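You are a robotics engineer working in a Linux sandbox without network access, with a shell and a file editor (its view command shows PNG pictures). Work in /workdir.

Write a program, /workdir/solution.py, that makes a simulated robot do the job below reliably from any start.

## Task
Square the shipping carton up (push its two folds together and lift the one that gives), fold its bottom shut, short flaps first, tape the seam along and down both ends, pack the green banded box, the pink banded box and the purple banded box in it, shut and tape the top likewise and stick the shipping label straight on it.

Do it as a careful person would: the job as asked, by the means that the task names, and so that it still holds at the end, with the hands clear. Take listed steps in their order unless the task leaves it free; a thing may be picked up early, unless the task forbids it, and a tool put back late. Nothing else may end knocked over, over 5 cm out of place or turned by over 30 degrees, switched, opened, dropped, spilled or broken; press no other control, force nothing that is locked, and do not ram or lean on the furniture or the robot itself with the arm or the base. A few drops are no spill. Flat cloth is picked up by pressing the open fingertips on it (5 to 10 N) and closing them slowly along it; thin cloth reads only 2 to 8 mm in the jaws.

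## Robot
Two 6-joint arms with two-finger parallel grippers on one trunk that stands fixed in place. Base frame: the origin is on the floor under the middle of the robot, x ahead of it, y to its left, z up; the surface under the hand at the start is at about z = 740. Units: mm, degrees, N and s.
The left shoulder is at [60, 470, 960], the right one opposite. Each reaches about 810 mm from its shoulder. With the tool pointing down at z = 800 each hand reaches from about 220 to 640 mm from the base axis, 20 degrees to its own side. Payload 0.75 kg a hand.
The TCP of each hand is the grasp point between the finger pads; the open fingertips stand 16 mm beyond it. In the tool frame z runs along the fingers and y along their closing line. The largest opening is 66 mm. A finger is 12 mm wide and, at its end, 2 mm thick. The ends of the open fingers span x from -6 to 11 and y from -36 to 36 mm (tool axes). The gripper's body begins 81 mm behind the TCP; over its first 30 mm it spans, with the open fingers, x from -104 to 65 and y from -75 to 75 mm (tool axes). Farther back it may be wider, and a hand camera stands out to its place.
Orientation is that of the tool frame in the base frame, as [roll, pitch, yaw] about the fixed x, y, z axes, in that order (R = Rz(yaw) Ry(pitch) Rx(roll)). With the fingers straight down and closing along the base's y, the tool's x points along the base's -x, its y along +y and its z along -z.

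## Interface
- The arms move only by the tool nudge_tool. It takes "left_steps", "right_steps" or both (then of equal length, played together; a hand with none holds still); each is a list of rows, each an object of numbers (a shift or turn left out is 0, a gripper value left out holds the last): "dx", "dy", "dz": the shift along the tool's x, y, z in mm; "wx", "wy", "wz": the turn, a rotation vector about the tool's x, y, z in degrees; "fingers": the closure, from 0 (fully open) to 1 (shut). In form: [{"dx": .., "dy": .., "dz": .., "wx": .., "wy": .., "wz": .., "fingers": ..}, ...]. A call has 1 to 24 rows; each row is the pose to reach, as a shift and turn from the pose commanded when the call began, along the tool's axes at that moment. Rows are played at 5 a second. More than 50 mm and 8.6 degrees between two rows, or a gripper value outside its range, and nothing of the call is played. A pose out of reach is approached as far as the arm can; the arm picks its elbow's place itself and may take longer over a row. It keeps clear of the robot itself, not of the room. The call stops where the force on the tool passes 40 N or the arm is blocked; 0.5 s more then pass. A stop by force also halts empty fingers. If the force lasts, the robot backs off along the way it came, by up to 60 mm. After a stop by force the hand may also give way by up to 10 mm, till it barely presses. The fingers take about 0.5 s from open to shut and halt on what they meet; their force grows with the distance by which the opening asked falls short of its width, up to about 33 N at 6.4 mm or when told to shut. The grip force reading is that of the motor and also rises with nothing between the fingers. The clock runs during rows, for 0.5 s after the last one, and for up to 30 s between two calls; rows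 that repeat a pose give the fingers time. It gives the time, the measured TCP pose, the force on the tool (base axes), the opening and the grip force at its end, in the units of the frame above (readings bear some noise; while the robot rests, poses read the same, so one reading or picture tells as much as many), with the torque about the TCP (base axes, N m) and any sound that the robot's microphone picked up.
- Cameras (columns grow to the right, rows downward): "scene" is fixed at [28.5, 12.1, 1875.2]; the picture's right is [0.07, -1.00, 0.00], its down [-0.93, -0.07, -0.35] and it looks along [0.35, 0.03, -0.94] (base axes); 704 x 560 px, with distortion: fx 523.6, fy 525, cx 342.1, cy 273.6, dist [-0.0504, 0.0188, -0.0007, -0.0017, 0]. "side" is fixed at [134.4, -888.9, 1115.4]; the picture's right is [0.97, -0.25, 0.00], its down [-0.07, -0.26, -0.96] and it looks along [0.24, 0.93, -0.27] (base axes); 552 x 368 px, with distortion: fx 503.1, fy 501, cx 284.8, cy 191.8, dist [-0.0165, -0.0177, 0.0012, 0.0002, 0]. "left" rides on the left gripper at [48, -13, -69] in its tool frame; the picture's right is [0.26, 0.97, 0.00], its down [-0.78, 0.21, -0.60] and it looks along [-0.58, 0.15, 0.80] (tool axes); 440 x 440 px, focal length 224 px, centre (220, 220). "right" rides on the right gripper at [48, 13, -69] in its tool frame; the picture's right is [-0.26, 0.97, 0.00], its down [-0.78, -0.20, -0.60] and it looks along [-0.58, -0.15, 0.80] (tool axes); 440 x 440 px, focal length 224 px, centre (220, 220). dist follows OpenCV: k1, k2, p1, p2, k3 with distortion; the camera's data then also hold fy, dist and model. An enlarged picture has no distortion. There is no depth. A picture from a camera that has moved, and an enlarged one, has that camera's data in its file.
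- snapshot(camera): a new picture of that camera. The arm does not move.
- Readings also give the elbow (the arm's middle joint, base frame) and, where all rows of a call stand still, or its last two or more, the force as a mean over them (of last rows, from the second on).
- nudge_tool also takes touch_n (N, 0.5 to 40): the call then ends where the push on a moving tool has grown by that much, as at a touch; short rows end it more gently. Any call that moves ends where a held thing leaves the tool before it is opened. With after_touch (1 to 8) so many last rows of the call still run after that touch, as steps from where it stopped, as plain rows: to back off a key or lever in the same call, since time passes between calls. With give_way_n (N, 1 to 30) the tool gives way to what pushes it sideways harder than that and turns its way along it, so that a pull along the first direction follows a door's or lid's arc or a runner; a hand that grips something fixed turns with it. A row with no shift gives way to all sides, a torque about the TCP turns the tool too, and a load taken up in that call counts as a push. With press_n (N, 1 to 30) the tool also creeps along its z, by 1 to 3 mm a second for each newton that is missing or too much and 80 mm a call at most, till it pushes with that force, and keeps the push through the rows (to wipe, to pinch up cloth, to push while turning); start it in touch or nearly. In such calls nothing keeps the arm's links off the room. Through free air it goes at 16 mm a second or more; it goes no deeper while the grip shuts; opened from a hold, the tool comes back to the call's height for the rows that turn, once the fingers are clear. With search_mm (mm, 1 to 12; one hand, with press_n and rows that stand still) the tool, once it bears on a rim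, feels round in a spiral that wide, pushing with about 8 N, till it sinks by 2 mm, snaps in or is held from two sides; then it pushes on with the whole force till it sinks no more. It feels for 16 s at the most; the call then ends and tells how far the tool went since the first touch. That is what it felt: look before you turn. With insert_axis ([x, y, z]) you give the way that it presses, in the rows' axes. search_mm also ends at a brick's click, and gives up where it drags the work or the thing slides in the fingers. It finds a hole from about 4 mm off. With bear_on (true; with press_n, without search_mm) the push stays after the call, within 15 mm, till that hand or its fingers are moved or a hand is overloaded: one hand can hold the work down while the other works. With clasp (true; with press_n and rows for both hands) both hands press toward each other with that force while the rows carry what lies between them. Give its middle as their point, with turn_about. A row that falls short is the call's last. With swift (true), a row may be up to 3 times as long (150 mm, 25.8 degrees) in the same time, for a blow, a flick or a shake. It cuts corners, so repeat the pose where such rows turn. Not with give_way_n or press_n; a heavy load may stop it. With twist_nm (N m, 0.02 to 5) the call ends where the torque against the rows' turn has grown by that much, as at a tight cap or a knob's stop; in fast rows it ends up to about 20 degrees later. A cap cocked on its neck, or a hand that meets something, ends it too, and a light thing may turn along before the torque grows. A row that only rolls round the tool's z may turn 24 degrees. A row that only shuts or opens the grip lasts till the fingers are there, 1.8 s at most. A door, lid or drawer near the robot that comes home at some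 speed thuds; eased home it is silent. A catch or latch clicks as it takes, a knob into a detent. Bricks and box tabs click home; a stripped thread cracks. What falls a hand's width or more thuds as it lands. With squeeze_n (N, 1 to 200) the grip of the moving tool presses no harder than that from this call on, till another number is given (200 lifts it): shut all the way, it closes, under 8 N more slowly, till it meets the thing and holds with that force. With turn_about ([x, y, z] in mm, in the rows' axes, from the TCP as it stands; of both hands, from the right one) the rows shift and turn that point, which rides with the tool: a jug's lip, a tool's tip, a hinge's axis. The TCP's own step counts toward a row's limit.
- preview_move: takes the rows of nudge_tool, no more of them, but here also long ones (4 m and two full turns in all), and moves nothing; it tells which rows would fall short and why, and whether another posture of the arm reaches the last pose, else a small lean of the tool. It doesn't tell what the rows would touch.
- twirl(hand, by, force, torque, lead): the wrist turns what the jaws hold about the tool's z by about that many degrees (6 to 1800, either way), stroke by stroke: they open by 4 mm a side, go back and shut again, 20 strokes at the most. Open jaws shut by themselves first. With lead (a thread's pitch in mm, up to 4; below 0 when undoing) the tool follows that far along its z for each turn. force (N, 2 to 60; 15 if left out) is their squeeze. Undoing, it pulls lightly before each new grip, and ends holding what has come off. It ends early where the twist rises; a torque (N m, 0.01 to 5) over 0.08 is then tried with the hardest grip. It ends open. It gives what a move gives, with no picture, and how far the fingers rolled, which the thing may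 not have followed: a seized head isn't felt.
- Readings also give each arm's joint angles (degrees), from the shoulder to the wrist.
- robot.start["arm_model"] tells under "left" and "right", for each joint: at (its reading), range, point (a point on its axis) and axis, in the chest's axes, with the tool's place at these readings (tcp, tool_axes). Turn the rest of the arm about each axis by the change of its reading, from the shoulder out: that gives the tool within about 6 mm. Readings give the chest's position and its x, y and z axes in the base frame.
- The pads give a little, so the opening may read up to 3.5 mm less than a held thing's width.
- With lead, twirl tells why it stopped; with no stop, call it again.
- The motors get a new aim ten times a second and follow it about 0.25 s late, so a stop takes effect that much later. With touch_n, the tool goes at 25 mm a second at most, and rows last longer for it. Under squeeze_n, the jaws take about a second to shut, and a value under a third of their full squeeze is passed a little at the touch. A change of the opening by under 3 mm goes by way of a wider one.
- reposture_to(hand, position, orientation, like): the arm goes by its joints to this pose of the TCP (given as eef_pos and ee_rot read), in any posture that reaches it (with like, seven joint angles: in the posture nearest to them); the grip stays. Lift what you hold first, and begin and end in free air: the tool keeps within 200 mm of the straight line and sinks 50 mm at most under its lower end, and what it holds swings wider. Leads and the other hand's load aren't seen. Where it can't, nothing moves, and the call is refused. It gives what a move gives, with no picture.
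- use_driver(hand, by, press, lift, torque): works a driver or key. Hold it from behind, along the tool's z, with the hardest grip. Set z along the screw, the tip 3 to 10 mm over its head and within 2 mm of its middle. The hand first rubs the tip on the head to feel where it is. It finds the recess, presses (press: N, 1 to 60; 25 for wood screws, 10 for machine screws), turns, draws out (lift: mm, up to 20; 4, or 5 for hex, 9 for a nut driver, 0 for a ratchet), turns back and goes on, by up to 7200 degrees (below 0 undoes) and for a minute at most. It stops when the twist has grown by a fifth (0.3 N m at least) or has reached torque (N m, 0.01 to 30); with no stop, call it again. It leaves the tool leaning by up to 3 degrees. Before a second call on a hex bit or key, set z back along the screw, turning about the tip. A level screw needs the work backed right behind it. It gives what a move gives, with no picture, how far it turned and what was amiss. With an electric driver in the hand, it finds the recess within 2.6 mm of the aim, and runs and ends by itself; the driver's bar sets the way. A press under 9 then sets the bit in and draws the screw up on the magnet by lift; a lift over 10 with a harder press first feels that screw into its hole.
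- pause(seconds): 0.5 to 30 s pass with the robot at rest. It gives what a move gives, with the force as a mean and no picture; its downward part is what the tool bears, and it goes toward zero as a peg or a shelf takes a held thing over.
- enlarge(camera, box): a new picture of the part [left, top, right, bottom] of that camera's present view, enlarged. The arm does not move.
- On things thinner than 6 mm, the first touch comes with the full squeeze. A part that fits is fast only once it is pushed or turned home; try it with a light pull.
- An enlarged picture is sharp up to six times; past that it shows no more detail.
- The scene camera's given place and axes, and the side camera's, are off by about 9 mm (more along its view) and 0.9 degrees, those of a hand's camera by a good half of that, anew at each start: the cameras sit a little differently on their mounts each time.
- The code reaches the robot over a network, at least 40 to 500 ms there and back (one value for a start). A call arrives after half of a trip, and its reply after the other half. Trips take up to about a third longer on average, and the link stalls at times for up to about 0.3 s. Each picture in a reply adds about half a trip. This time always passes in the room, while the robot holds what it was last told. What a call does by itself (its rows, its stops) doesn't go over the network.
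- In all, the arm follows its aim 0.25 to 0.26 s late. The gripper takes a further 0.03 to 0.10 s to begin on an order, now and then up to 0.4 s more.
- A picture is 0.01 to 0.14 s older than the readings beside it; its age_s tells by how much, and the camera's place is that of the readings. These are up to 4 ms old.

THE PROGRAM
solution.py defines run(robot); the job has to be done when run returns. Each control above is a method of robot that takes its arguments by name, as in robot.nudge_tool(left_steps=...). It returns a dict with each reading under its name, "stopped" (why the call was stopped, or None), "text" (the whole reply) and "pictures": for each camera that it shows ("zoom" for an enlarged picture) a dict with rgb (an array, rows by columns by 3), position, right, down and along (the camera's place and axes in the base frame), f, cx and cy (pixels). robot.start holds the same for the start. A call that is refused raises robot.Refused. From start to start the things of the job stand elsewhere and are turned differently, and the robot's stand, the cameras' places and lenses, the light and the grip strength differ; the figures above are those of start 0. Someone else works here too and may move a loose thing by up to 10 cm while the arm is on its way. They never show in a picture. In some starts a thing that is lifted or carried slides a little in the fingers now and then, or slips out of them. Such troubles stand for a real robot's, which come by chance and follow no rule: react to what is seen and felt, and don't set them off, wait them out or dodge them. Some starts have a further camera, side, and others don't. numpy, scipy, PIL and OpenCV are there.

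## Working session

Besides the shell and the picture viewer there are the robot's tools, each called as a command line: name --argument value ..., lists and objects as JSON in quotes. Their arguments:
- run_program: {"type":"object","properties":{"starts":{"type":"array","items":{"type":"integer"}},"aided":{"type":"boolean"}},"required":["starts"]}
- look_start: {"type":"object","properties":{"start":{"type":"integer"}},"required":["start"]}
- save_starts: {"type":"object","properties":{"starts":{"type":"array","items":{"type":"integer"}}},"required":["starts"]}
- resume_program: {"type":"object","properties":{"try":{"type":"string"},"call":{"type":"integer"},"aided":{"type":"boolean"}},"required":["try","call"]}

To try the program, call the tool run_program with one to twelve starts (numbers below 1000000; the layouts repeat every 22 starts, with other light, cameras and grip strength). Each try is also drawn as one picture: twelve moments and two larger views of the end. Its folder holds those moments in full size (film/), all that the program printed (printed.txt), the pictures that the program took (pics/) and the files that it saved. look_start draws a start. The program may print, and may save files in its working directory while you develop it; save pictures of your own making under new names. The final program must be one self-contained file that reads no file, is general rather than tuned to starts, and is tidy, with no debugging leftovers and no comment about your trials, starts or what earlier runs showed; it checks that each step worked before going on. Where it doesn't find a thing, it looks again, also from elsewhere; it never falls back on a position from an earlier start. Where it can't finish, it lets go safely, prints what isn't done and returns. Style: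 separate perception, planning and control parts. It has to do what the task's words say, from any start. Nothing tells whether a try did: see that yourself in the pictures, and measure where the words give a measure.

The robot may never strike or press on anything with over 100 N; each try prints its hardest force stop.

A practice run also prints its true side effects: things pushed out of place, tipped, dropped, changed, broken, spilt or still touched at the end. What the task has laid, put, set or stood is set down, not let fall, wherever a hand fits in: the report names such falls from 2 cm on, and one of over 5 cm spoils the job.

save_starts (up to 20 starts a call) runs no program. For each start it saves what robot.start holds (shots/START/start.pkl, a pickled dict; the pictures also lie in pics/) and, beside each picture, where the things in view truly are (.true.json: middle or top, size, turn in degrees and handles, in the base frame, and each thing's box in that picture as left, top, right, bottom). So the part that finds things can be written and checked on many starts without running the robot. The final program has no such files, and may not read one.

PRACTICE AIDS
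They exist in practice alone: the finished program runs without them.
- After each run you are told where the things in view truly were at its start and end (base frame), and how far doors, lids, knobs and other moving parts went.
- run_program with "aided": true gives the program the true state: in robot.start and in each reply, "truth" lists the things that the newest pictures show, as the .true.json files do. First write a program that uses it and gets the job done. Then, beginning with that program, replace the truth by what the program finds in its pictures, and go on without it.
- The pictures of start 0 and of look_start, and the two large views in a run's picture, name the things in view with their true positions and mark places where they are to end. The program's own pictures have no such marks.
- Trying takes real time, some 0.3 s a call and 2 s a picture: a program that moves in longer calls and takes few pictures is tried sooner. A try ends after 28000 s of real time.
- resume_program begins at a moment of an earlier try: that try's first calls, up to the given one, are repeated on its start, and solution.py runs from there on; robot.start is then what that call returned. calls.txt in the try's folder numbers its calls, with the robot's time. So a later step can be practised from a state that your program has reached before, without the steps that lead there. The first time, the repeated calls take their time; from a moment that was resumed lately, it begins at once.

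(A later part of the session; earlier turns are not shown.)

```bash
cd /workdir && sed -n 1,400p src/f_job.py
```

```text
# ---------------------------------------------------------------------------
# Control: the steps of the job
# ---------------------------------------------------------------------------
def named(pair):
    return dict(zip(HANDS, pair))


def shifted(pair, left, right):
    return pair[0].shifted(left), pair[1].shifted(right)


class Job:
    """What is known of the table, and the steps. Each step begins by looking, so that it can be tried again."""

    def __init__(self, robot):
        self.motion = Motion(robot)
        self.eyes = Eyes(self.motion)
        self.left, self.right = self.motion.left, self.motion.right
        self.carton, self.place = SLEEVE, None              # the carton's state, and its (x, y, azimuth, shear)
        self.things = {}                                    # the (x, y, azimuth) of what has yet to be handled
        self.squaring_spot, self.aside = None, 0.0
        self.gun_grip, self.face = None, None               # while the gun is held, and while it is at the carton
        self.held_box, self.way_back = None, []             # its colour and the grip on it; the way it has come
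        self.holds_label = False

    def steps(self):
        return [("gauging the arms", self.calibrate),
                ("finding the boxes, the tape gun and the label", self.take_stock),
                ("squaring the carton up", self.square),
                ("standing it on end", self.stand),
                ("folding the bottom shut", self.fold_bottom),
                ("taping the bottom", self.seal),
                ("turning the carton over", self.turn_over),
                *[("packing the %s banded box" % colour, partial(self.pack, colour)) for colour in SLOTS],
                ("folding the top shut", self.fold_top),
                ("taping the top", self.seal),
                ("sticking the label on", self.label)]

    def persist(self, step, tries=4):
        """Try a step till it works, letting go after each setback; gives the last setback if it never does."""
        for _ in range(tries):
            try:
                return step()
            except (Trouble, self.motion.robot.Refused) as trouble:
                setback = str(trouble)
                log('>> SETBACK', setback)
            if not (self.let_go() or self.let_go()):
                break
        return setback

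    def let_go(self):
        """Put back what is held and take the hands out of the way, as far as that can be done; tells if they are free."""
        for move in (self.leave_seam, self.put_gun_back, self.put_box_back, self.back_off, self.rest):
            try:
                move()
            except (Trouble, self.motion.robot.Refused) as trouble:
                print("While letting go:", trouble)
        return self.gun_grip is None and self.held_box is None

    def back_off(self):
        ways = {}
        for hand, arm in self.motion.arms.items():
            back = arm.pose.shifted(arm.pose.R @ Z * -25 * (arm.tip[2] > 840))
            ways[hand] = [arm.pose, back, eased(hand, back.shifted(Z * np.clip(1070 - arm.tip[2], 0, 200)))]
        self.face, self.way_back = None, []
        self.motion.move(**ways, step=15, free=False)

    def rest(self):
        self.motion.travel(**REST)

    # -- Looking
    def calibrate(self):
        """Look at the flat carton from many sides to learn how the arms and cameras differ from their stated build."""
        motion, eyes = self.motion, self.eyes
        motion.travel(0, **REST)
        seen = locate_flat(eyes.scene((400, 40, TABLE), 420), (410, 40, 90), 190, 60)
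        if not seen.sure(0.3):
            motion.travel(**TUCKED)
            seen = locate_flat(eyes.scene((400, 40, TABLE), 520), (410, 40, 90), 280, 88)
            self.rest()
        if not seen.sure(0.3):
            raise Trouble("the flat carton is not to be seen")
        middle, shots = vec(*seen.numbers[:2], TABLE + 30), []
        for hand in HANDS:
            for *angles, distance in CALIBRATION_VIEWS[hand]:
                pose = looking_at(middle, aim(*angles), eyes.mounts[hand], distance)
                if motion.arms[hand].margin(pose) > 5:
                    motion.travel(**{hand: pose})
                    shots.append(HandShot(hand, eyes.hand(hand), motion.arms[hand].angles, eyes.mounts[hand]))
            motion.travel(**{hand: REST[hand]})
        scene = eyes.scene(middle, 280)
        again = locate_flat(scene, seen.numbers, 126, 32)
        if apart(again.numbers, seen.numbers) > 8:
            raise Trouble("the carton moved while it was looked at")
        flat, scene_error, errors, fitting = calibrate(scene, shots, again.numbers[:3])
        log('>> cal', flat, '%.2f'%fitting, len(shots))
        if fitting < 0.75:
            raise Trouble("the cameras do not agree")
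        self.place, eyes.scene_error = np.r_[flat, FLAT_SHEAR], scene_error
        for hand, (base, offset, mount) in errors.items():
            motion.arms[hand].correct(base, offset)
            eyes.mounts[hand] = nudged(eyes.mounts[hand], mount)

    def take_stock(self):
        self.survey(STRETCHES)
        self.squaring_spot, self.aside = squaring_place(obstacles(self.things))
        log('>> target', self.squaring_spot)

    def survey(self, names):
        """Find these things with the scene camera, or else with the nearer hand's camera from above."""
        def spot(name, view):
            seen = locate_thing(view, name, *STRETCHES[name], 48)
            log('>>     spot', name, seen.numbers, '%.2f %.2f' % (seen.in_sight, seen.fitting))
            if seen.sure():
                self.things[name] = seen.numbers
            return seen.sure()

        def middle(name):
            return vec(*STRETCHES[name][0][:2], 800)
        self.motion.travel(0, **TUCKED)
        views = {side: self.eyes.scene((470, side * 390, 790), 320) for side in {np.sign(middle(name)[1]) for name in names}}
        missing = [name for name in names if not spot(name, views[np.sign(middle(name)[1])])]
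        self.rest()
        for name in missing:
            hand = "left" if name in SLOTS else "right"
            for azimuth in (-30, 0, -60):
                self.motion.travel(**{hand: looking_at(middle(name), aim(SIDE[hand] * azimuth, 50), self.eyes.mounts[hand], 330)})
                if spot(name, self.eyes.hand(hand)):
                    break
            else:
                raise Trouble("the %s is not to be seen" % TITLES[name])
            self.rest()

    def home_in(self, hand, name, viewpoint):
        """Measure a thing's place with a hand's camera, and follow it if it is not where it was seen before."""
        for _ in range(4):
            before = self.things[name]
            self.motion.travel(**{hand: viewpoint(before)})
            seen = locate_thing(self.eyes.hand(hand), name, before, 42, 12)
            log('>>     homed', before, seen.numbers, '%.2f %.2f' % (seen.in_sight, seen.fitting))
            if seen.sure(0.3, 0.6):
                self.things[name] = seen.numbers
                if apart(seen.numbers, before) < 20:
                    return seen.numbers
            else:
                self.rest()
                self.survey([name])
        raise Trouble("the %s is not to be made out" % TITLES[name])

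    def sight_carton(self, shift, turn, view=None):
        view = view or self.eyes.scene(self.carton.pose(self.place).p, 260 + shift)
        seen = locate_carton(view, self.carton, self.place, shift, turn)
        log('>>     seen', seen.numbers, '%.2f %.2f' % (seen.in_sight, seen.fitting))
        return seen

    def find_carton(self):
        """Measure the carton's place, near where it was left or farther off, else from a hand; gives its frame."""
        def sightings():
            yield self.sight_carton(21, 8)
            yield self.sight_carton(126, 32)
            for hand, arm in self.motion.arms.items():
                if not arm.load and arm.goal.gap(REST[hand])[0] < 10:
                    yield self.sight_carton(126, 32, self.eyes.hand(hand))
        for seen in sightings():
            if seen.sure(0.3):
                self.place = seen.numbers
                return self.carton.pose(self.place)
        raise Trouble("the carton is not to be seen as it should be")

    def check_carton(self):
        """With the hands near it, make sure that the carton has not moved, unless they hide it; gives its frame."""
        seen = confirm_carton(self.eyes.scene(self.carton.pose(self.place).p, 281), self.carton, self.place)
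        log('>>     check', seen.numbers, '%.2f %.2f' % (seen.in_sight, seen.fitting))
        if seen.in_sight > 0.3:
            if seen.fitting < 0.45 or apart(seen.numbers, self.place) > 18:
                raise Trouble("the carton has moved")
            if seen.sure(0.5, 0.7):
                self.place = seen.numbers
        return self.carton.pose(self.place)

    def close_on(self, approach):
        """Take both hands along approach(frame of the carton), a list of pairs; gives the frame."""
        self.motion.travel(**named(approach(self.carton.pose(self.place))[0]))
        pose = self.check_carton()
        self.motion.together(approach(pose)[1:])
        self.motion.settle(HANDS, 2)
        return pose

    # -- Moving the carton
    def bring(self, target, within=22):
        """Find the carton and, if it is not there, take it to an (x, y, azimuth); gives its frame."""
        floppy = self.carton is not SLEEVE and self.carton.upper == self.carton.lower == OPEN
        move = self.drag if self.carton is SLEEVE else self.shift_sleeve if floppy else self.carry

        def off():
            return max(apart(self.place, target), floppy * 4 * abs(self.place[3] - 90))
        for _ in range(3):
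            pose = self.find_carton()
            if off() < within:
                return pose
            move(target)
        pose = self.find_carton()
        if off() > within + 6:
            raise Trouble("the carton cannot be brought into place")
        return pose

    def drag(self, target):
        """Slide the flat carton. The touch on it shows the fingertips' true height, which pictures tell least well."""
        motion = self.motion
        self.close_on(lambda _: [on_flat(self.place, lift=130), on_flat(self.place, lift=12)])
        for hand, shift in motion.bear(**named(on_flat(self.place, 7))).items():
            arm = motion.arms[hand]
            log('>> met', hand, shift[2])
            arm.correct(arm.base.shifted(-shift), arm.offset)
            self.eyes.mounts[hand] = self.eyes.mounts[hand].shifted(shift @ arm.pose.R)
        motion.together(dragging(self.place, target, obstacles(self.things), 6), step=10, free=False)
        self.place = np.r_[target, FLAT_SHEAR]
        motion.together([on_flat(target, 6), on_flat(target, lift=8)], step=4, free=False)
        motion.together([on_flat(target, lift=130)])

    def shift_sleeve(self, target):
        """Take the standing sleeve by its flaps to an (x, y, azimuth), and set it square there."""
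        motion, carton = self.motion, self.carton
        self.close_on(lambda _: [round_flaps(carton, self.place, 46, lift) for lift in (60, 0)])
        start, self.place = self.place, np.r_[target, 90]
        motion.together([round_flaps(carton, start, 0)] * 5, free=False)
        log('>> flaps', self.left.width, self.right.width)
        beyond = self.place + (0, 0, 0, 0.3 * (90 - start[3]))              # its folds spring back a little
        motion.together([round_flaps(carton, place, 0, 5) for place in np.linspace(start, beyond, 6)], step=10, turn=3, free=False)
        motion.wait(3)
        motion.together([round_flaps(carton, self.place, 0, -1)] * 3 + [round_flaps(carton, self.place, 46)] * 4, step=5, turn=3, free=False)
        motion.together([round_flaps(carton, self.place, 46, 70)], step=15)
        self.rest()

    def carry(self, target):
        """Take the standing carton between the fingertips to an (x, y, azimuth); with goods in, it is only eased along."""
        motion = self.motion
        force, lift, creep = (6, 10, 0.02) if all(colour in self.things for colour in SLOTS) else (9, 4, 0.09)
        pose = self.close_on(lambda pose: [carrying(pose, out=38, lift=55), carrying(pose, out=22)])
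        beyond = creep * (target[2] - self.place[2])        # it turns a little less than the hands do
        self.place = np.r_[target, self.place[3]]
        end = self.carton.pose(self.place) @ Pose(R=rot_z(beyond))
        motion.together([carrying(pose), carrying(pose, force)], step=5, free=False)
        motion.together([carrying(pose.toward(end, t), force, lift=lift) for t in np.linspace(0, 1, 5)],
                        step=10, turn=4, free=False)
        lags = np.zeros((2, 3))
        for _ in range(3):                                  # the soft arms trail where the carton rubs on the table
            errors = ([arm.error for arm in motion.arms.values()] + lags) @ np.outer(end.R[:, 1], end.R[:, 1])
            if np.abs(errors).max() < 4:
                break
            lags -= errors
            motion.together([shifted(carrying(end, force, lift=lift), *lags)], step=4, free=False)
        motion.together([shifted(carrying(end, force, lift=-3), *lags), carrying(end, lift=-3)], step=4, free=False)
        motion.together([carrying(end, out=25)], step=8, free=False)
        motion.together([carrying(end, out=38, lift=55)])
        self.rest()

    def turn(self, turn, after, target, force):
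        """Turn the carton between the hands into another state and set it down at an (x, y, azimuth)."""
        motion = self.motion
        pose = self.close_on(lambda pose: [turn.hands(pose, 0, out=45, lift=110), turn.hands(pose, 0, out=22)])
        self.carton, self.place = after, np.r_[target, 180 - self.place[3]]
        end = after.pose(self.place)
        motion.together([turn.hands(pose, 0), turn.hands(pose, 0, force)], step=5, free=False)
        motion.together(turn.path(pose, end, force), step=10, turn=5, free=False)
        motion.together([turn.hands(end, -1, force, lift=-3), turn.hands(end, -1, lift=-3)], step=4, free=False)
        motion.together([turn.hands(end, -1, out=25)], step=8, free=False)
        motion.together([turn.hands(end, -1, out=45, lift=130)])
        self.rest()

    def stand(self):
        if self.carton is SLEEVE:
            self.find_carton()
            self.turn(STAND_UP, Carton(OPEN, OPEN), FOLDING_PLACE, 7)
        self.find_carton()

    def turn_over(self):
        if self.carton.upper == SHUT:
            self.bring(TURNING_PLACE)
            self.turn(TURN_OVER, Carton(OPEN, SHUT), TURNED_PLACE, 8)
        self.find_carton()

    # -- Squaring
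    def open_sleeve(self):
        """Push the folds together and raise the right one till the walls part."""
        motion, heights, bias = self.motion, Squaring.HEIGHTS, 0.0
        self.drag(self.squaring_spot)
        for _ in range(5):
            self.bring(self.squaring_spot, 13)
            self.close_on(lambda _: [Squaring(self.place, self.aside).at_folds({h: TABLE + z for h in HANDS}, 9)
                                     for z in (140, 25)])
            plan = Squaring(self.place, self.aside)
            met = motion.bear(**named(plan.beside_folds(8)))
            log('>> table', *met.values())
            table = {h: met[h][2] - (BOARDS - TABLE) * (met[h][2] > 3) for h in HANDS}
            wanted = {h: heights[h] + table[h] + bias * (h == "right") for h in HANDS}
            outcome = self.raise_fold(plan, wanted)
            if outcome == "open":
                return plan
            bias += -1.2 if outcome == "slipped" else 1.2
            motion.together([plan.at_folds(wanted, 0, 1, 12 * (outcome == "slipped"))], step=6, free=False)
            motion.together([plan.at_folds({h: TABLE + z for h in HANDS}, 9) for z in (25, 140)], step=10, free=False)
        raise Trouble("the carton does not open")

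    def raise_fold(self, plan, wanted):
        motion, heights = self.motion, dict(wanted)
        for _ in range(3):
            motion.together([shifted(plan.at_folds(heights, 8), Z * 8, Z * 8), plan.at_folds(heights, 8),
                             plan.at_folds(heights, 0, 3)], step=4, free=False)
            errors = {h: motion.arms[h].tip[2] - wanted[h] for h in HANDS}
            log('>> height', wanted, errors)
            if abs(errors["right"]) < 0.8 and abs(errors["left"]) < 1.5:
                break
            heights = {h: heights[h] - errors[h] for h in HANDS}
        for rise, force in ((0, 7), (20, 9), (45, 11), (70, 12), (70, 15), (90, 18), (100, 20)):
            motion.together([plan.at_folds(heights, 0, force, rise)], step=6, turn=3, free=False)
            span = np.linalg.norm(self.left.tip - self.right.tip)
            log('>> rise', rise, force, 'span %.1f' % span)
            if span < 400 - rise / 3:
                return "slipped"
            if span < 405 and rise >= 45:
                return "open"
        return "stiff"

    def square(self):
        """Open the sleeve and bend it past square for as long as it takes to stay so."""
        motion = self.motion
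        self.find_carton()
        if self.place[3] > Squaring.SQUARE:
            return
        if self.place[3] < Squaring.PARTED:
            plan, start, seconds = self.open_sleeve(), 30, 28
        else:
            start, seconds = self.place[3], 14
            self.close_on(lambda _: [shifted(Squaring(self.place, 0).opened(start, 0, 20), Z * z, Z * z) for z in (130, 0)])
            plan = Squaring(self.place, 0)
        motion.together([plan.opened(*step) for step in ((35, 7), (44, 6), (53, 5), (62, 4), (75, 3), (90, 3)) if step[0] > start],
                        step=10, turn=4, free=False)
        for _ in range(4):
            self.place = vec(*plan.end.p[:2], heading(plan.end.R[:, 0]), 86)
            motion.together([plan.opened(angle, 3) for angle in range(90, 141, 10)], step=10, turn=4, free=False)
            motion.wait(seconds)
            motion.together([plan.opened(angle, 2) for angle in (130, 120, 110, 100)]
                            + [plan.opened(92, 0), plan.opened(92, 0, 20)], step=10, turn=4, free=False)
            self.find_carton()
            seconds = 8
            if not 70 < self.place[3] < 87:
                break
        motion.together([shifted(plan.opened(92, 0, 30), Z * 170, Z * 40)], free=False)
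        if self.place[3] <= Squaring.SQUARE:
            raise Trouble("the carton does not stay square")

    # -- Folding
    def fold_bottom(self):
        if self.carton.upper != SPRUNG:
            self.bring(FOLDING_PLACE, 26)
            self.fold_bottom_shorts()
            self.bring(FOLDING_PLACE, 30)
            self.fold_bottom_longs()
        self.find_carton()

    def fold_bottom_shorts(self):
        """Bend the short flaps of the empty carton so far in that they stay level."""
        motion = self.motion
        pose = self.close_on(lambda pose: [on_short_flaps(pose, 0, gap=gap) for gap in (75, 32)])
        motion.together([on_short_flaps(pose, angle, np.interp(angle, (0, 90), (2, 4)))
                         for angle in np.linspace(0, 151, 11)], step=8, free=False)
        motion.wait(24)
        motion.together([on_short_flaps(pose, angle, 1, reach=34) for angle in (120, 100)]
                        + [on_short_flaps(pose, 70, reach=50), on_short_flaps(pose, 25, gap=30)], step=10, free=False)
        motion.together([on_short_flaps(pose, 10, gap=75)])
        self.carton, self.place[3] = Carton(SHORTS_IN, self.carton.lower), 90
        self.rest()

    def fold_bottom_longs(self):
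        def approach(pose):
            pair, along = on_long_flaps(pose, 0, gap=30), pose.R @ X
            return [shifted(pair, along * 150, along * -190), pair]
        pose = self.close_on(approach)
        self.motion.together([on_long_flaps(pose, angle, 4.5) for angle in range(0, 91, 15)], step=8, free=False)
        self.crease_longs(pose, 18)

    def crease_longs(self, pose, seconds):
        """Keep the long flaps down so long that they stay well folded, and let go."""
        motion, along = self.motion, pose.R @ X
        motion.wait(seconds)
        clear = on_long_flaps(pose, 45, gap=30)
        motion.together([on_long_flaps(pose, 80, 1), on_long_flaps(pose, 60, 1), on_long_flaps(pose, 45), clear],
                        step=10, free=False)
        motion.together([shifted(clear, along * 150 + Z * 30, along * -170 + Z * 30)])
        self.carton = Carton(SPRUNG, self.carton.lower)
        self.rest()

    def fold_top(self):
        if self.carton.upper != SPRUNG:
            self.bring(PACKING_PLACE, 30)
            self.fold_over_goods()
        self.find_carton()
```

```bash
cd /workdir && sed -n 401,760p src/f_job.py
```

```text
    def fold_over_goods(self):
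        """Over the goods the short flaps cannot be overbent, so they are held down till a long flap lies on them."""
        motion = self.motion

        def on_shorts(pose, angle, force=0.0, gap=0.0):
            return on_left_flap(pose, angle, force, gap), on_right_flap(pose, angle, force, gap)
        pose = self.close_on(lambda pose: [shifted(on_shorts(pose, 0, gap=35), Z * 60 + pose.R @ X * 30, Z * 60),
                                           on_shorts(pose, 0, gap=35)])
        along = pose.R @ X
        motion.together([on_shorts(pose, angle, 3) for angle in range(0, 61, 15)]
                        + [on_shorts(pose, *step) for step in ((75, 4), (96, 8), (98, 13))], step=8, free=False)
        for roll, width, side_force in ((48, 66, 0), (62, 54, 5), (68, 44, 5), (70, 34, 4)):
            motion.move(left=on_left_flap(pose, 98, 13, 0, roll, width, side_force), step=6, turn=5, free=False)
        near = on_near_flap(pose, 45, gap=25)
        motion.move(right=[on_right_flap(pose, 94, gap=3), on_right_flap(pose, 94, gap=30).shifted(along * -90),
                           pose @ tip_at((-160, 60, 140), aim(0, 62)), near.shifted(along * -70), near], step=20, free=False)
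        motion.move(right=on_near_flap(pose, 58, 4), step=6, free=False)
        loose = on_left_flap(pose, 96, 0, 2, 70, 60)
        back = loose.shifted(loose.pose.R @ Z * -45)
        motion.move(left=[on_left_flap(pose, 96, 0, 0, 70, 34), Stop(on_left_flap(pose, 96, 0, 0, 70, 46).pose)], step=8, free=False)
        motion.move(left=[on_left_flap(pose, 96, 0, 0, 70, 48), loose, back, back.shifted(along * 60)], step=8, free=False)
        motion.move(right=[on_near_flap(pose, *step) for step in ((65, 4.5), (75, 4.5), (90, 4.5), (90, 12))],
                    step=8, free=False)
        far = on_far_flap(pose, 0, gap=25)
        motion.move(left=[far.shifted(along * 150), far])
        motion.settle(["left"], 2)
        motion.move(left=[on_far_flap(pose, angle, 4.5) for angle in range(0, 91, 15)], step=8, free=False)
        self.crease_longs(pose, 10)

    # -- Taping
    def seal(self):
        """Tape the upper end's seam, and put the gun back."""
        self.bring(TAPING_PLACE, 13)
        self.take_gun()
        self.tape()
        self.leave_seam()
        self.put_gun_back()
        self.rest()
        self.check_tape()

    def check_tape(self):
        pose = self.find_carton()
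        bare = [bare_on_lid(self.eyes.scene(pose.p, 170), pose)]
        self.motion.travel(0, **viewing_ends(pose))
        bare += [bare_on_end(self.eyes.hand(hand), pose, SIDE[hand]) for hand in HANDS]
        self.rest()
        if any(bare):
            raise Trouble("the tape has a gap")

    def take_gun(self):
        motion, arm = self.motion, self.right
        for height in (170, 80):
            gun = gun_frame(self.home_in("right", "gun",
                                         lambda place: Stop((gun_frame(place) @ GUN_GRIP).shifted(Z * height), 0.3)))
        motion.move(right=(gun @ GUN_GRIP).shifted(Z * 50))
        motion.settle(["right"])
        motion.move(right=gun @ GUN_GRIP, step=10)
        width = motion.grip("right", 1)
        log('>> gun width', width, motion.reply['right_grip_force'])
        if not 16 < width < 28:
            motion.grip("right", 0.2)
            raise Trouble("the tape gun's handle was missed")
        self.gun_grip = Pose(gun.inverse() @ arm.pose.p * (1, 0, 1) + Y * GUN_GRIP.p[1], GUN_GRIP.R)
        gun = arm.pose @ self.gun_grip.inverse()
        pivot, air = raising_gun(gun_frame((*gun.p[:2], heading(gun.R[:, 0]))), self.gun_grip)
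        arm.load, arm.load_at = 2.0, np.zeros(3)
        motion.move(right=pivot, step=12, turn=4, free=False)
        arm.load, arm.load_at = GUN_WEIGHT, self.gun_grip.inverse() @ GUN_CENTRE
        motion.move(right=air, step=15, turn=5)

    def put_gun_back(self):
        motion, arm = self.motion, self.right
        if self.gun_grip is None or arm.width < 12:
            arm.load, self.gun_grip = 0.0, None
            return
        pivot, air = raising_gun(gun_frame(self.things["gun"]), self.gun_grip, 4)
        motion.move(right=[air, pivot[-1].shifted(Z * 8)], step=15, turn=5)
        motion.settle(["right"], 3)
        arm.load, arm.load_at = 2.0, np.zeros(3)
        motion.move(right=pivot[::-1], step=12, turn=4, free=False)
        arm.load, self.gun_grip = 0.0, None
        motion.move(right=[pivot[0].shifted(Z * -2)] * 2, free=False)
        motion.grip("right", 0.2)
        motion.move(right=[pivot[0].shifted(Z * 40), pivot[0].shifted(Z * 150)], step=15)

    def roll(self, *stops, step=5):
        self.motion.move(right=list(stops), step=step, turn=4, free=False)
        if self.right.width < 12:
            raise Trouble("the tape gun slipped out of the fingers")

    def lay_tape(self, face, start, end, out=None):
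        """Roll along a face, again and harder till the tape is heard to take; gives how far out the face was met.

        `out` is given where the roller is on the face already.
        """
        motion, first, self.face = self.motion, len(self.motion.sounds), face
        for again, force in enumerate(face.forces):
            if out is None:
                self.roll(face.roller(start, 15))
                motion.settle(["right"], 2.5, 3)
                out = 0.0
            out += motion.bear(2 if face.side else 1, right=face.roller(start, out, force))["right"] @ face.normal
            if face.side > 0:
                self.roll(face.roller(start - 22, out, force), step=3)
            if self.right.error[2] > 20:                    # caught on the rim
                start, left_at = start - 10, start
            else:
                self.roll(face.roller(end, out, force, True), step=3 if face.side else 5)
                left_at, rips = end, motion.sounds[first:].count("rip")
                log('>> tape', face.side, end, 'out %.0f' % out, self.right.error @ face.pose.R, self.right.width, ''.join(s[0] for s in motion.sounds[first:]))
                if rips >= 2 or (rips and again and not face.side):
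                    return out
            self.roll(face.roller(left_at, 15))
            out = None
        raise Trouble("the tape does not take")

    def tape(self):
        """Roll the tape up one end, along the seam and down the other end while the left hand holds the flaps down."""
        motion, pose = self.motion, self.find_carton()
        if apart(self.place, TAPING_PLACE) > 22:
            raise Trouble("the carton has moved")

        def gun_at(*where, **aside):
            return rolling(pose, self.gun_grip, *where, **aside)
        motion.move(right=gun_at(-195, 80, -10, y=60), step=15, turn=5)
        self.face = Face(pose, self.gun_grip, -1)
        motion.travel(left=astride_seam(pose, 95))
        pose = self.check_carton()
        motion.settle(["left"], 2)
        motion.move(left=[astride_seam(pose, 32, 3), astride_seam(pose, 3, 8)], step=8, free=False)
        top = motion.bear(left=astride_seam(pose, 0, 18))["left"][2]
        log('>> top', top)
        if top > 15:
            raise Trouble("the flaps do not lie flat")
        first, lid, last = (Face(pose, self.gun_grip, side) for side in (-1, 0, 1))
        motion.move(right=[gun_at(-165, 40, -30), first.roller(13, 15)], step=15, turn=5)
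        self.lay_tape(first, 13, 58)
        self.roll(first.roller(62, 2), gun_at(-136, 83, -45), lid.roller(-104, 10), step=4)
        out = motion.bear(1, right=lid.roller(-104, 2, lid.forces[0]))["right"][2] + 2
        out = self.lay_tape(lid, -104, -55, out)
        self.carton = Carton(SHUT, self.carton.lower)
        motion.move(left=[astride_seam(pose, top), astride_seam(pose, 40), beside_seam(pose, 31)], free=False)
        motion.bear(left=beside_seam(pose, top, 18))
        for start, end in ((-55, 0), (0, 56), (56, 112)):
            out = self.lay_tape(lid, start, end, out)
        self.roll(lid.roller(116, out + 2), gun_at(126, ON_TOP + out + 4, 45), gun_at(146, ON_TOP + out, 62),
                  last.roller(62, 15))
        self.lay_tape(last, 49, 8)

    def leave_seam(self):
        """Lift the gun off the carton, which snaps the tape, and then the left hand."""
        motion, face = self.motion, self.face
        if face is None or self.right.width < 12:
            return
        pose, roller, self.face = face.pose, self.right.aim, None
        off = Stop(roller.pose.shifted(face.normal * 24 + Z * 8), at=roller.at)
        x = (pose.inverse() @ (off.pose @ off.at))[0]
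        self.roll(off, rolling(pose, self.gun_grip, x, 120, np.interp(x, (-160, 160), (-20, 30))), step=10)
        motion.move(right=rolling(pose, self.gun_grip, min(x, -60), 120, -3))
        motion.move(left=[self.left.pose, self.left.pose.shifted(Z * 70)], free=False)
        motion.travel(left=REST["left"])
        motion.move(right=rolling(pose, self.gun_grip, -195, 120, -10, 40), step=15, turn=5)

    # -- Packing
    def pack(self, colour):
        if colour in self.things:
            self.bring(PACKING_PLACE, 26)
            self.take_box(colour)
            self.lower_box(SLOTS[colour])
            del self.things[colour]
            self.motion.travel(left=REST["left"])
        pose = self.find_carton()
        seen = locate_packed_box(self.eyes.scene(pose.p, 220), pose @ slot_frame(SLOTS[colour], 15))
        log('>> packed', pose.inverse() @ vec(*seen.numbers[:2], 0), '%.2f %.2f' % (seen.in_sight, seen.fitting))
        if not seen.sure(0.3, 0.5):
            raise Trouble("the %s does not stand in the carton" % TITLES[colour])

    def take_box(self, colour):
        motion, arm = self.motion, self.left
        place = self.home_in("left", colour, lambda place: Stop(over_box(place, 70), 0))
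        grasp = box_grasp(box_frame(place))
        motion.move(left=grasp.shifted((Z - grasp.R @ Y * grasp.R[2, 1]) * 35))
        motion.settle(["left"])
        motion.move(left=grasp, step=8)
        motion.settle(["left"], 2, 1)
        width = motion.grip("left", 1)
        log('>> box width', width, motion.reply['left_grip_force'])
        if not 48 < width < 60:
            motion.grip("left", 0)
            raise Trouble("the %s was missed" % TITLES[colour])
        self.held_box, self.way_back = (colour, BOX_GRIP), []
        arm.load, arm.load_at = BOX_WEIGHT, BOX_GRIP.inverse() @ (Z * BOX[2] / 2)
        motion.move(left=[over_box(place, 20), over_box(place, 135)], step=20, free=False)

    def haul(self, *poses, **options):
        """Carry the box along these poses, and note them as the way back."""
        self.motion.move(left=list(poses), **options)
        self.way_back += poses

    def check_box(self):
        """Measure how the box sits in the fingers now; tells if that is about how it was taken."""
        colour, grip = self.held_box
        seen = locate_held_box(self.eyes.hand("left"), self.left.pose, grip)
        log('>> held', seen.numbers, '%.2f %.2f' % (seen.in_sight, seen.fitting))
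        if self.left.width < 45:
            raise Trouble("the %s slipped out of the fingers" % TITLES[colour])
        if seen.sure(0.25, 0.6):
            self.held_box = colour, slid(grip, seen.numbers)
        return seen.sure(0.25, 0.52)

    def lower_box(self, slot):
        """Take the box past the flaps into its slot, looking at it on the way."""
        motion, arm, pose = self.motion, self.left, self.find_carton()
        if apart(self.place, PACKING_PLACE) > 36:
            raise Trouble("the carton has moved")

        def at(*where, **how):
            return in_slot(pose, self.held_box[1], slot, *where, **how)
        self.haul(Pose(OVER_THE_TABLE, at(0).R), at(224, 15, 12, 0), turn=8)
        pose = self.check_carton()
        if not self.check_box():
            raise Trouble("the box sits askew in the fingers")
        motion.move(left=at(222, 15, 12, 0))
        motion.settle(["left"], 2)
        self.haul(at(190, 15, 12, 0), at(185, 15, -6, 0), at(178, 0, -6, 0), step=8, turn=4, free=False)
        for height, tilt in ((135, 10), (85, 15), (12, 15)):
            self.check_box()
            motion.move(left=at(height, tilt=tilt), step=12, free=False)
            log('>> down', height, arm.error)
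            if arm.error[2] > 10:
                raise Trouble("the box catches on the carton")
            self.way_back.append(arm.goal)
        self.check_box()
        self.release_box(at(-3))
        back = arm.goal.shifted(arm.goal.R @ Z * -30)
        motion.move(left=[back, back.shifted(Z * 120)], step=12)

    def release_box(self, pose):
        self.left.load = 0.0
        self.motion.move(left=[pose] * 2, step=5, free=False)
        self.motion.grip("left", 0)
        self.held_box = None

    def put_box_back(self):
        motion, arm = self.motion, self.left
        if self.held_box is None or arm.width < 45:
            arm.load, self.held_box = 0.0, None
            return
        while self.way_back:
            motion.move(left=self.way_back[-1], step=12, turn=5, free=False)
            self.way_back.pop()
        place = self.things[self.held_box[0]]
        motion.move(left=over_box(place, 135), step=12, turn=5)
        self.check_box()
        grasp = box_grasp(box_frame(place)) @ BOX_GRIP.inverse() @ self.held_box[1]
        motion.move(left=grasp.shifted(Z * 15), step=15)
        self.release_box(grasp.shifted(Z * -3))
        motion.move(left=over_box(place, 70), step=12)

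    # -- Labelling
    def label(self):
        if "label" in self.things:
            if not self.holds_label:
                self.bring(TAPING_PLACE, 35)
                self.take_label()
            self.stick_label()
        spot = self.find_carton() @ LABEL_PLACE
        wanted = vec(*spot.p[:2], heading(spot.R[:, 0]))
        seen = locate(self.eyes.scene(spot.p, 150), standing_on(spot.p[2], LABEL_FACE), wanted, (20, 20, 10), 42, 24, BLUE)
        log('>> label', spot.inverse() @ vec(*seen.numbers[:2], spot.p[2]), seen.numbers[2] - wanted[2], '%.2f %.2f' % (seen.in_sight, seen.fitting))
        if not seen.sure():
            raise Trouble("the label is not on the carton")
        if abs(seen.numbers[2] - wanted[2]) > 5:
            raise Trouble("the label sits askew")

    def take_label(self):
        motion = self.motion
        label = label_frame(self.home_in("right", "label",
                                         lambda place: Stop(label_frame(place) @ tip_at((-20, 0, 90), aim(0, 70, 90)), 0.45)))
        pinch = pinching(label, PINCH, 0, 34, 36).pose
        before = pinch.shifted(label.R @ vec(-26, 0, 9))
        motion.travel(right=before.shifted(label.R @ vec(20, 0, 70)))
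        motion.move(right=before)
        motion.settle(["right"])
        motion.move(right=pinch, step=8)
        motion.settle(["right"])
        motion.grip("right", 1)
        motion.move(right=[pinch.shifted(Z * 35), pinch.shifted(vec(-20, 0, 100))], step=6, free=False)
        self.holds_label = True
        motion.travel(right=tip_at((450, -380, 1010), aim(14, 65, 90)))

    def check_label(self):
        """Measure how the label sits in the fingers, unless the arm hides it."""
        frame = self.right.pose @ pinching(Pose(), PINCH, 0, 0, 0).pose.inverse()
        seen = locate_held_label(self.eyes.scene(frame.p, 130), frame)
        log('>> label held', seen.numbers, '%.2f %.2f' % (seen.in_sight, seen.fitting))
        if seen.sure(0.4):
            return seen.numbers[:3]
        if seen.in_sight > 0.6:
            self.holds_label = False
            raise Trouble("the label is not in the fingers")
        return np.zeros(3)

    def stick_label(self):
        """Lay the label's free end down first, dab it, let go and dab the rest."""
        motion, slide = self.motion, np.zeros(3)

        def dab(x):
            motion.move(left=dabbing(spot, x, 12), step=10, free=False)
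            motion.bear(left=dabbing(spot, x, 0, 6))

        def lift(x):
            motion.move(left=[dabbing(spot, x, 0), dabbing(spot, x, 12)], step=8, free=False)
        motion.move(right=tip_at((450, -250, 1000), aim(80, 55, 90)), turn=8)
        for height in (110, 85):
            spot = self.find_carton() @ LABEL_PLACE
            motion.move(right=pinching(spot, -9, height, 32, 0, slide), turn=8)
            slide = self.check_label()
        motion.move(right=pinching(spot, -9, 82, 32, 0, slide))
        motion.settle(["right"])
        motion.move(right=[pinching(spot, *stop, 0, slide) for stop in ((-8, 58, 32), (-19, 42, 30), (-31, 22, 27), (-36, 8, 25))],
                    step=5, free=False)
        motion.travel(left=dabbing(spot, 44, 50))
        dab(44)
        lift(44)
        dab(11)
        del self.things["label"]
        motion.move(right=[pinching(spot, -36, 12, 25, 8, slide), pinching(spot, -36, 16, 25, 16, slide)], step=3, free=False)
        motion.move(right=pinching(spot, -89, 16, 25, 16, slide), step=4, free=False)
        motion.move(right=pinching(spot, -89, 30, 35, 16, slide).shifted(vec(0, -90, 70)))
        lift(11)
        for x in (-16, -44):
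            dab(x)
            lift(x)
        motion.move(left=dabbing(spot, -44, 70))
        self.rest()


def run(robot):
    job = Job(robot)
    steps = job.steps()
    for index, (words, step) in enumerate(steps):
        setback = job.persist(step)
        if setback:
            print("Stopped while %s: %s." % (words, setback))
            print("Not done: %s." % "; ".join(words for words, _ in steps[index:]))
            return
    print("The carton is packed, taped and labelled.")
```

```bash
cd /workdir && cat src/e_motion.py; cat exp/dbg.py
```

```text
# ---------------------------------------------------------------------------
# Control: moving the arms
# ---------------------------------------------------------------------------
STIFFNESS = vec(68.0, 265.0, 260.0, 40.0, 60.0, 10.4)     # N m a radian, from the waist to the wrist


class Arm:
    """One arm: where it is told to be, where it is, and what its joints' offsets and friction are."""

    def __init__(self, name, reply):
        self.name = name
        self.base = Pose()                                          # how the arm's foot stands off its stated place
        self.offset = np.zeros(6)                                   # true angles less read angles
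        self.drag = np.c_[np.zeros(6), [0.15, 0.55, 0.45, 0.25, 0.3, 0.25]]   # droop and friction band
        self.drag_cov = np.tile(np.diag([0.3, 0.03]), (6, 1, 1))
        self.way = np.zeros(6)
        self.load, self.load_at = 0.0, np.zeros(3)                  # weight held (N), and where (tool frame)
        self.read(reply)
        self.resync()

    def read(self, reply):
        rpy = reply[self.name + "_ee_rot"]
        self.reading = Pose(reply[self.name + "_eef_pos"], rot_z(rpy[2]) @ rot_y(rpy[1]) @ rot_x(rpy[0]))
        angles = np.delete(np.array(reply[self.name + "_joint angles"], float), 2)
        finer = inverse(self.name, self.reading, angles)
        self.angles = finer if finer is not None and np.abs(finer - angles).max() < 0.5 else angles
        self.force = np.array(reply[self.name + "_ft_force"], float)
        self.width = reply[self.name + "_gripper_width"]

    def resync(self):
        self.command, self.aim, self.goal_angles = self.reading, Stop(self.pose), self.angles + self.offset

    def correct(self, base, offset):
        self.base, self.offset, self.goal_angles = base, offset, self.goal_angles + offset - self.offset
        self.aim = Stop(self.forward(self.goal_angles), self.aim.fingers, self.aim.push, self.aim.at)

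    def forward(self, angles):
        return self.base @ forward(self.name, angles)

    def inverse(self, pose, near=None):
        return inverse(self.name, self.base.inverse() @ pose, near)

    def margin(self, pose):
        """How far (degrees) the joints stay within their ranges at a pose."""
        angles = self.inverse(pose)
        return joint_margin(None if angles is None else angles - self.offset)

    def swing(self, start, end):
        """The most that a joint turns between two poses."""
        first = self.inverse(start)
        last = None if first is None else self.inverse(end, first)
        return 0.0 if last is None else np.abs(last - first).max()

    @property
    def goal(self):
        return self.aim.pose

    @property
    def pose(self):
        return self.forward(self.angles + self.offset)

    @property
    def tip(self):
        return self.pose @ vec(0, 0, TIP)

    @property
    def error(self):
        """From where the working point was sent to where it is."""
        return self.pose @ self.aim.at - self.goal @ self.aim.at

    def commands(self, stops, free):
        """For each stop the (goal angles, way, give, command angles); the command makes up for offsets and friction too."""
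        out, way = [], self.way.copy()
        last = self.angles + self.offset if free else self.goal_angles
        near = self.goal_angles
        for stop in stops:
            pose = stop.pose
            near = self.inverse(pose, near)
            if joint_margin(None if near is None else near - self.offset) < 1.0:
                raise Trouble("the %s arm cannot reach %s" % (self.name, np.round(pose.p)))
            moves = np.abs(near - last) > 0.06
            way = np.where(moves, np.sign(near - last), way)
            last = np.where(moves, near, last)
            torque = (stop.push @ jacobian(self.name, near, pose @ stop.at)
                      + self.load * Z @ jacobian(self.name, near, pose @ self.load_at))
            give = np.degrees(torque / 1000 / STIFFNESS)
            out.append((near, way, give, near - self.offset - self.drag[:, 0] + way * self.drag[:, 1] + give))
        return out

    def learn(self, before, error):
        """After a move through free air, refine the droop and friction of the joints that moved or should have."""
        driven = np.maximum(np.abs(self.angles - before), np.abs(self.goal_angles - self.offset - before)) > 0.15
        for j in np.flatnonzero(driven & (np.abs(error) < 2.5)):
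            H = vec(1, -self.way[j])
            P = self.drag_cov[j] + np.diag([0.02, 0.0005])
            gain = P @ H / (H @ P @ H + 0.03)
            self.drag[j] += gain * (error[j] - H @ self.drag[j])
            self.drag_cov[j] = P - np.outer(gain, H @ P)
        self.drag[:, 1] = np.clip(self.drag[:, 1], 0.0, 1.0)


class Motion:
    """Plays paths of true poses. A waypoint is a Pose or a Stop."""

    ROWS = 24

    def __init__(self, robot):
        self.robot = robot
        self.reply, self.sounds = robot.start, []
        self.arms = {h: Arm(h, robot.start) for h in HANDS}
        self.left, self.right = self.arms["left"], self.arms["right"]

    def take(self, reply):
        self.reply = reply
        self.sounds += [word.strip() for line in reply["text"].splitlines() if line.startswith("heard:")
                        for word in line[6:].split(",")]
        for arm in self.arms.values():
            arm.read(reply)
            if reply.get("stopped"):
                arm.resync()
        return reply

    def spread(self, paths, step, turn):
        """Cut the waypoints of one or both hands into rows that are played together."""
        rows = {h: [] for h in paths}
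        at = {h: self.arms[h].aim for h in paths}
        for points in zip(*paths.values()):
            points = {h: w if isinstance(w, Stop) else Stop(w) for h, w in zip(paths, points)}
            gaps = np.array([at[h].pose.gap(w.pose) + (np.linalg.norm(w.push - at[h].push),
                                                       self.arms[h].swing(at[h].pose, w.pose)) for h, w in points.items()])
            n = max(1, int(np.ceil((gaps / (step, turn, 2.0, 14.0)).max() - 1e-6)))
            for h, stop in points.items():
                rows[h] += [at[h].toward(stop, (k + 1) / n) for k in range(n)]
                at[h] = stop
        return rows

    def move(self, left=None, right=None, step=30.0, turn=6.0, free=True):
        """Follow the waypoints; `free` tells that nothing is touched.

        The joints' friction alone can set off a force stop, so the rest of the way is tried once more after one.
        """
        paths = {h: w if isinstance(w, list) else [w] for h, w in zip(HANDS, (left, right)) if w is not None}
        idle = {h: arm.aim for h, arm in self.arms.items() if h not in paths}
        rest = self.follow(self.spread(paths, step, turn), free)
        if rest:
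            count = len(next(iter(rest.values())))
            rest.update({h: [stop] * count for h, stop in idle.items()})
            if self.follow(self.spread(rest, min(step, 12), turn), False):
                raise Trouble("the robot %s" % self.reply["stopped"])

    def follow(self, rows, free):
        """Play rows in as many calls as it takes; gives the rows that a stop left over."""
        for h in rows:
            self.arms[h].commands(rows[h], free)            # raises before anything moves if one is out of reach
        for first in range(0, len(next(iter(rows.values()))), self.ROWS):
            if not self.play({h: r[first:first + self.ROWS] for h, r in rows.items()}, free):
                row = re.search(r"row (\d+)", self.reply["stopped"])
                return {h: r[first:first + self.ROWS][int(row[1]) - 1 if row else -1:] + r[first + self.ROWS:]
                        for h, r in rows.items()}
        return None

    def together(self, pairs, **options):
        """Move both hands along (left, right) pairs of waypoints."""
        self.move([pair[0] for pair in pairs], [pair[1] for pair in pairs], **options)

    def play(self, rows, free):
        plans, steps = {}, {}
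        for h, hand_rows in rows.items():
            arm = self.arms[h]
            plans[h] = arm.commands(hand_rows, free)
            steps[h + "_steps"], previous = [], arm.command
            for (*_, angles), stop in zip(plans[h], hand_rows):
                target = forward(h, angles)
                excess = max(np.array(previous.gap(target)) / (49.0, 8.4))
                previous = previous.toward(target, 1 / excess) if excess > 1 else target
                change = arm.command.inverse() @ previous
                row = dict(zip(("dx", "dy", "dz", "wx", "wy", "wz"), map(float, np.r_[change.p, to_rotvec(change.R)])))
                if stop.fingers is not None:
                    row["fingers"] = float(stop.fingers)
                steps[h + "_steps"].append(row)
            plans[h] = plans[h][-1] + (previous, arm.angles)
        reply = self.take(self.robot.nudge_tool(**steps))
        if "left the tool" in (reply["stopped"] or "") and (self.left.load or self.right.load):
            raise Trouble("it slipped out of the fingers")
        if reply["stopped"]:
            return False
        for h, (goal_angles, way, give, angles, command, before) in plans.items():
            arm = self.arms[h]
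            arm.aim, arm.goal_angles, arm.way, arm.command = rows[h][-1], goal_angles, way, command
            if h + " hand out of reach" in reply["text"]:
                arm.resync()
            elif free:
                arm.learn(before, arm.angles - angles + give)
        return True

    def sweep(self, hand, pose, count=8):
        """Waypoints on which the joints go evenly to a pose."""
        arm = self.arms[hand]
        start, end = arm.goal_angles, arm.inverse(pose)
        if end is None:
            raise Trouble("the %s arm cannot reach %s" % (hand, np.round(pose.p)))
        return [arm.forward(start + (end - start) * (k + 1) / count) for k in range(count)]

    def settle(self, hands, within=1.2, tries=3):
        """In free air, correct the hands till their working points are that close to where they were sent."""
        for _ in range(tries):
            off = {h: [self.arms[h].aim] * 2 for h in hands if np.linalg.norm(self.arms[h].error) > within}
            if not off:
                return
            self.move(**off)

    def bear(self, tries=6, **stops):
        """Press on the surfaces at these stops; tells for each hand the shift from where its surface was expected."""
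        shifts = {h: np.zeros(3) for h in stops}
        for _ in range(tries):
            self.move(**{h: stop.shifted(shifts[h]) for h, stop in stops.items()}, step=6, free=False)
            sinking = []
            for h, stop in stops.items():
                way = unit(stop.push)
                sinking.append(way @ self.arms[h].error)
                shifts[h] += way * sinking[-1]
            if np.abs(sinking).max() < 0.7:
                break
        return shifts

    def grip(self, hand, fingers):
        """Move only the fingers; tells the opening."""
        self.take(self.robot.nudge_tool(**{hand + "_steps": [{"fingers": float(fingers)}] * 3}))
        return self.arms[hand].width

    def wait(self, seconds):
        self.take(self.robot.pause(seconds=seconds))

    def travel(self, fingers=None, **targets):
        """Take one or both hands through free air to these poses or stops, by their joints."""
        stops = {h: w if isinstance(w, Stop) else Stop(w, fingers) for h, w in targets.items()}
        self.move(**{h: [Stop(pose, stop.fingers) for pose in self.sweep(h, stop.pose)] for h, stop in stops.items()},
                  step=45, turn=8)


class Eyes:
    """Takes pictures and places their cameras truly."""

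    def __init__(self, motion):
        self.motion = motion
        pictures = motion.robot.start["pictures"]
        self.whole = View(pictures["scene"], camera_pose(pictures["scene"]))
        self.scene_error = np.zeros(6)
        self.mounts = {h: motion.arms[h].reading.inverse() @ camera_pose(pictures[h]) for h in HANDS}

    def arm_solids(self, hand):
        arm = self.motion.arms[hand]
        elbow, wrist, R = arm_points(hand, arm.angles + arm.offset)
        joints = (SHOULDER[hand], elbow, wrist, wrist + 90 * R[:, 2])
        knuckle = np.vstack([np.eye(3) * 55, np.eye(3) * -55, block(*[(-32, 32)] * 3)])
        return placed(arm.pose, hand_solids(arm.width)) + [np.vstack([a + knuckle, b + knuckle])
                                                           for a, b in zip(joints, joints[1:])]

    def scene(self, point, radius):
        """The scene camera's enlarged view of what lies within `radius` of a point."""
        middle = self.whole.project(np.array(point, float))
        half = radius * self.whole.focal / self.whole.depth(np.array(point, float))
        size = self.whole.hidden.shape[::-1]
        box = np.r_[np.clip(middle - half, 0, size), np.clip(middle + half, 0, size)]
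        picture = self.motion.robot.enlarge(camera="scene", box=[int(v) for v in box])["pictures"]["zoom"]
        view = View(picture, nudged(camera_pose(picture), self.scene_error))
        view.hide(self.arm_solids("left") + self.arm_solids("right"), 4)
        return view

    def hand(self, hand):
        arm = self.motion.arms[hand]
        view = View(self.motion.robot.snapshot(camera=hand)["pictures"][hand], arm.pose @ self.mounts[hand])
        view.hide(placed(arm.pose, hand_solids(arm.width)[:2]), 8)
        return view

# ---- debugging aids (never in the final program)
import pickle, json, time, base64, io
np.set_printoptions(precision=1, suppress=True, linewidth=250)
_L = []
def log(*a):
    if not _L: _L.append(open('log.txt', 'w', buffering=1))
    print(*a, file=_L[0])
class Spy:
    def __init__(s, robot):
        s.r = robot; s.start = robot.start; s.Refused = robot.Refused; s.T = {}; s.fresh = set(); s.n = 0; s.pic=None
        s.cams = dict(robot.start.get('pictures', {})); s.note(robot.start)
    def note(s, r):
        if r.get('pictures'): s.fresh=set()
        for x in r.get('truth') or []:
            n = x['name'].replace('shipping ', '').replace('carton ', ''); s.T[n] = x; s.fresh.add(n)
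        for k, c in r.get('pictures', {}).items(): s.cams[k] = s.pic = c
        return r
    def __getattr__(s, k):
        f = getattr(s.r, k)
        def g(**kw):
            s.n += 1
            return s.note(f(**kw))
        return g
_play = Motion.play
def play(self, rows, free):
    want = {h: rows[h][-1].pose for h in rows}
    ok = _play(self, rows, free)
    for h in rows:
        a = self.arms[h]; t = want[h] @ vec(0, 0, TIP)
        log('  #%d t%.0f %s tip' % (self.robot.n, self.reply['time'], h[0]), *t.round().astype(int), 'err', *(a.tip - t).round(1), 'r%.1f' % a.pose.gap(want[h])[1], 'F', *a.force.round().astype(int), 'w%.1f' % a.width, 'q', *a.angles.round().astype(int))
    extra = [l[:170] for l in self.reply['text'].split('\n') if not l.startswith(('time', 'left_', 'right_', 'chest', 'right joints', 'left joints', 'truth', 'stops so far'))]
    if extra: log('     !!' if ok and 'heard' in extra[0] else '>>   !! #%d'%self.robot.n, extra)
    return ok
Motion.play = play
def true_box(T):
    th=[v['now'] if 'back' not in k else 180-v['now'] for k,v in T.items() if k.endswith('wall')]; th=np.mean(th) if th else 90
    u=vec(-cos(th),sin(th),0); A=vec(120,0,0)-82.5*u; B=A-[240,0,0]
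    W={'front':((A+B)/2,-Y),'back':((A+B)/2+165*u,Y),'left':(A+82.5*u,vec(sin(th),cos(th),0)),'right':(B+82.5*u,-vec(sin(th),cos(th),0))}
    a,b=[],[]
    for w,(c,n) in W.items():
        k='carton' if w=='front' else w+' wall'
        if k in T: a.append(c+1.75*n); b.append(T[k]['centre'])
        for e,s in (('top',1),('bottom',-1)):
            k='%s %s flap'%(w,e)
            if k in T:
                f=T[k]['now']; h=64.5 if w in('front','back') else 60.7
                a.append(c+s*h*Z+42*(s*Z*cos(f)-n*sin(f))+1.75*n); b.append(T[k]['centre'])
    if len(a)<4: return None,th
    a,b=np.array(a),np.array(b); R=Rotation.align_vectors(b-b.mean(0),a-a.mean(0))[0].as_matrix(); return Pose(b.mean(0)-R@a.mean(0),R),th
def tell(r):
    T={k:r.T[k] for k in r.fresh}; K,th=true_box(T); o=[]
    if K is not None: o+=[K.p,'az %.1f'%heading(K.R[:,0]),'up',(K.R[:,2]*100).round().astype(int),'th %.0f'%th,' '.join('%s=%.0f'%(k[:2]+k.split()[1][0].upper(),v['now']) for k,v in sorted(T.items(),key=lambda kv:kv[0].split()[1:2]+[kv[0]]) if 'flap' in k and abs(v['now'])>2)]
    return o
def _keep(f):
    def g(self,*a):
        v=f(self,*a); r=self.motion.robot; p=dict(r.pic); p['rgb']=cv2.imencode('.png',p['rgb'])[1]
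        pickle.dump(dict(stage=NOW[0],kind=f.__name__,args=a,pic=p,cam=(v.camera.p,v.camera.R),hidden=cv2.imencode('.png',v.hidden)[1],T={k:r.T[k] for k in r.fresh},
            arms={h:(x.angles,x.offset,x.width,x.pose.p,x.pose.R) for h,x in self.motion.arms.items()},mounts={h:(x.p,x.R) for h,x in self.mounts.items()}),open('view_%03d.pkl'%r.n,'wb'))
        if f.__name__=='scene' and r.fresh: log('>>     #%d true'%r.n,*tell(r))
        return v
    return g
Eyes.scene=_keep(Eyes.scene); Eyes.hand=_keep(Eyes.hand); NOW=['']
class Pk(pickle.Pickler):
    def persistent_id(s,o):
        if isinstance(o,Spy): return ('spy',0)
        if isinstance(o,View): return ('View',dict(o.__dict__,logs=None,hidden=o.hidden.shape))
        if not isinstance(o,type) and type(o).__name__ in globals() and globals()[type(o).__name__] is type(o) and type(o) is not Rotation: return (type(o).__name__,o.__dict__)
def dumps(o):
    b=io.BytesIO(); Pk(b).dump(o); return base64.b64encode(b.getvalue()).decode()
class Unp(pickle.Unpickler):
    def persistent_load(s,i):
        o=object.__new__(globals()[i[0]]); o.__dict__.update(i[1])
        if i[0]=='View': o.hidden=np.zeros(o.hidden,np.uint8)
        return o
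def restore(r):
    name,n,arms,eyes,rest=min((Unp(io.BytesIO(base64.b64decode(c))).load() for c in RESUME),key=lambda c:sum(np.abs(c[2][h]['reading'].p-r.start[h+'_eef_pos']).sum() for h in HANDS)); r.n=n
    job=object.__new__(Job); m=job.motion=Motion(r); job.left,job.right=m.left,m.right; job.eyes=object.__new__(Eyes); job.eyes.motion=m
    job.eyes.__dict__.update(eyes); job.__dict__.update(rest)
    if job.carton.roll: job.carton=SLEEVE
    for h in HANDS: m.arms[h].__dict__.update(arms[h])
    return job,name
def last(job):
    pose=job.find_carton(); job.eyes.scene(pose.p,170)
    job.motion.travel(left=pose@tip_at((160,20,70),aim(190,60))); job.eyes.hand("left"); job.rest()
    job.motion.travel(right=pose@tip_at((-170,30,90),aim(-40,70))); job.eyes.hand("right"); job.rest()
def stages(job): return dict(zip(ALL.split(),[s for _,s in job.steps()]+[lambda:last(job)]))
def run(robot):
    r=Spy(robot); todo=(STAGES or ALL).split()
    if RESUME: job,name=restore(r); todo=todo[todo.index(name)+1:]
    else: job=Job(r)
    for f in todo:
        log('>> ====',f,'#%d'%r.n,'t%.0f'%job.motion.reply['time']); NOW[0]=f
        e=job.persist(stages(job).get(f) or (lambda:globals()[f](job)),TRIES)
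        if e: log('>> TROUBLE',e); print('TROUBLE in',f,e); break
        open('ck_%s.txt'%f,'w').write('%d %s'%(r.n,dumps((f,r.n,{h:a.__dict__ for h,a in job.motion.arms.items()},{k:v for k,v in job.eyes.__dict__.items() if k!='motion'},{k:v for k,v in job.__dict__.items() if k not in('motion','eyes','left','right')}))))
ALL='calibrate stock square stand bottom seal flip green pink purple top seal2 label last'
STAGES=''; TRIES=3
```

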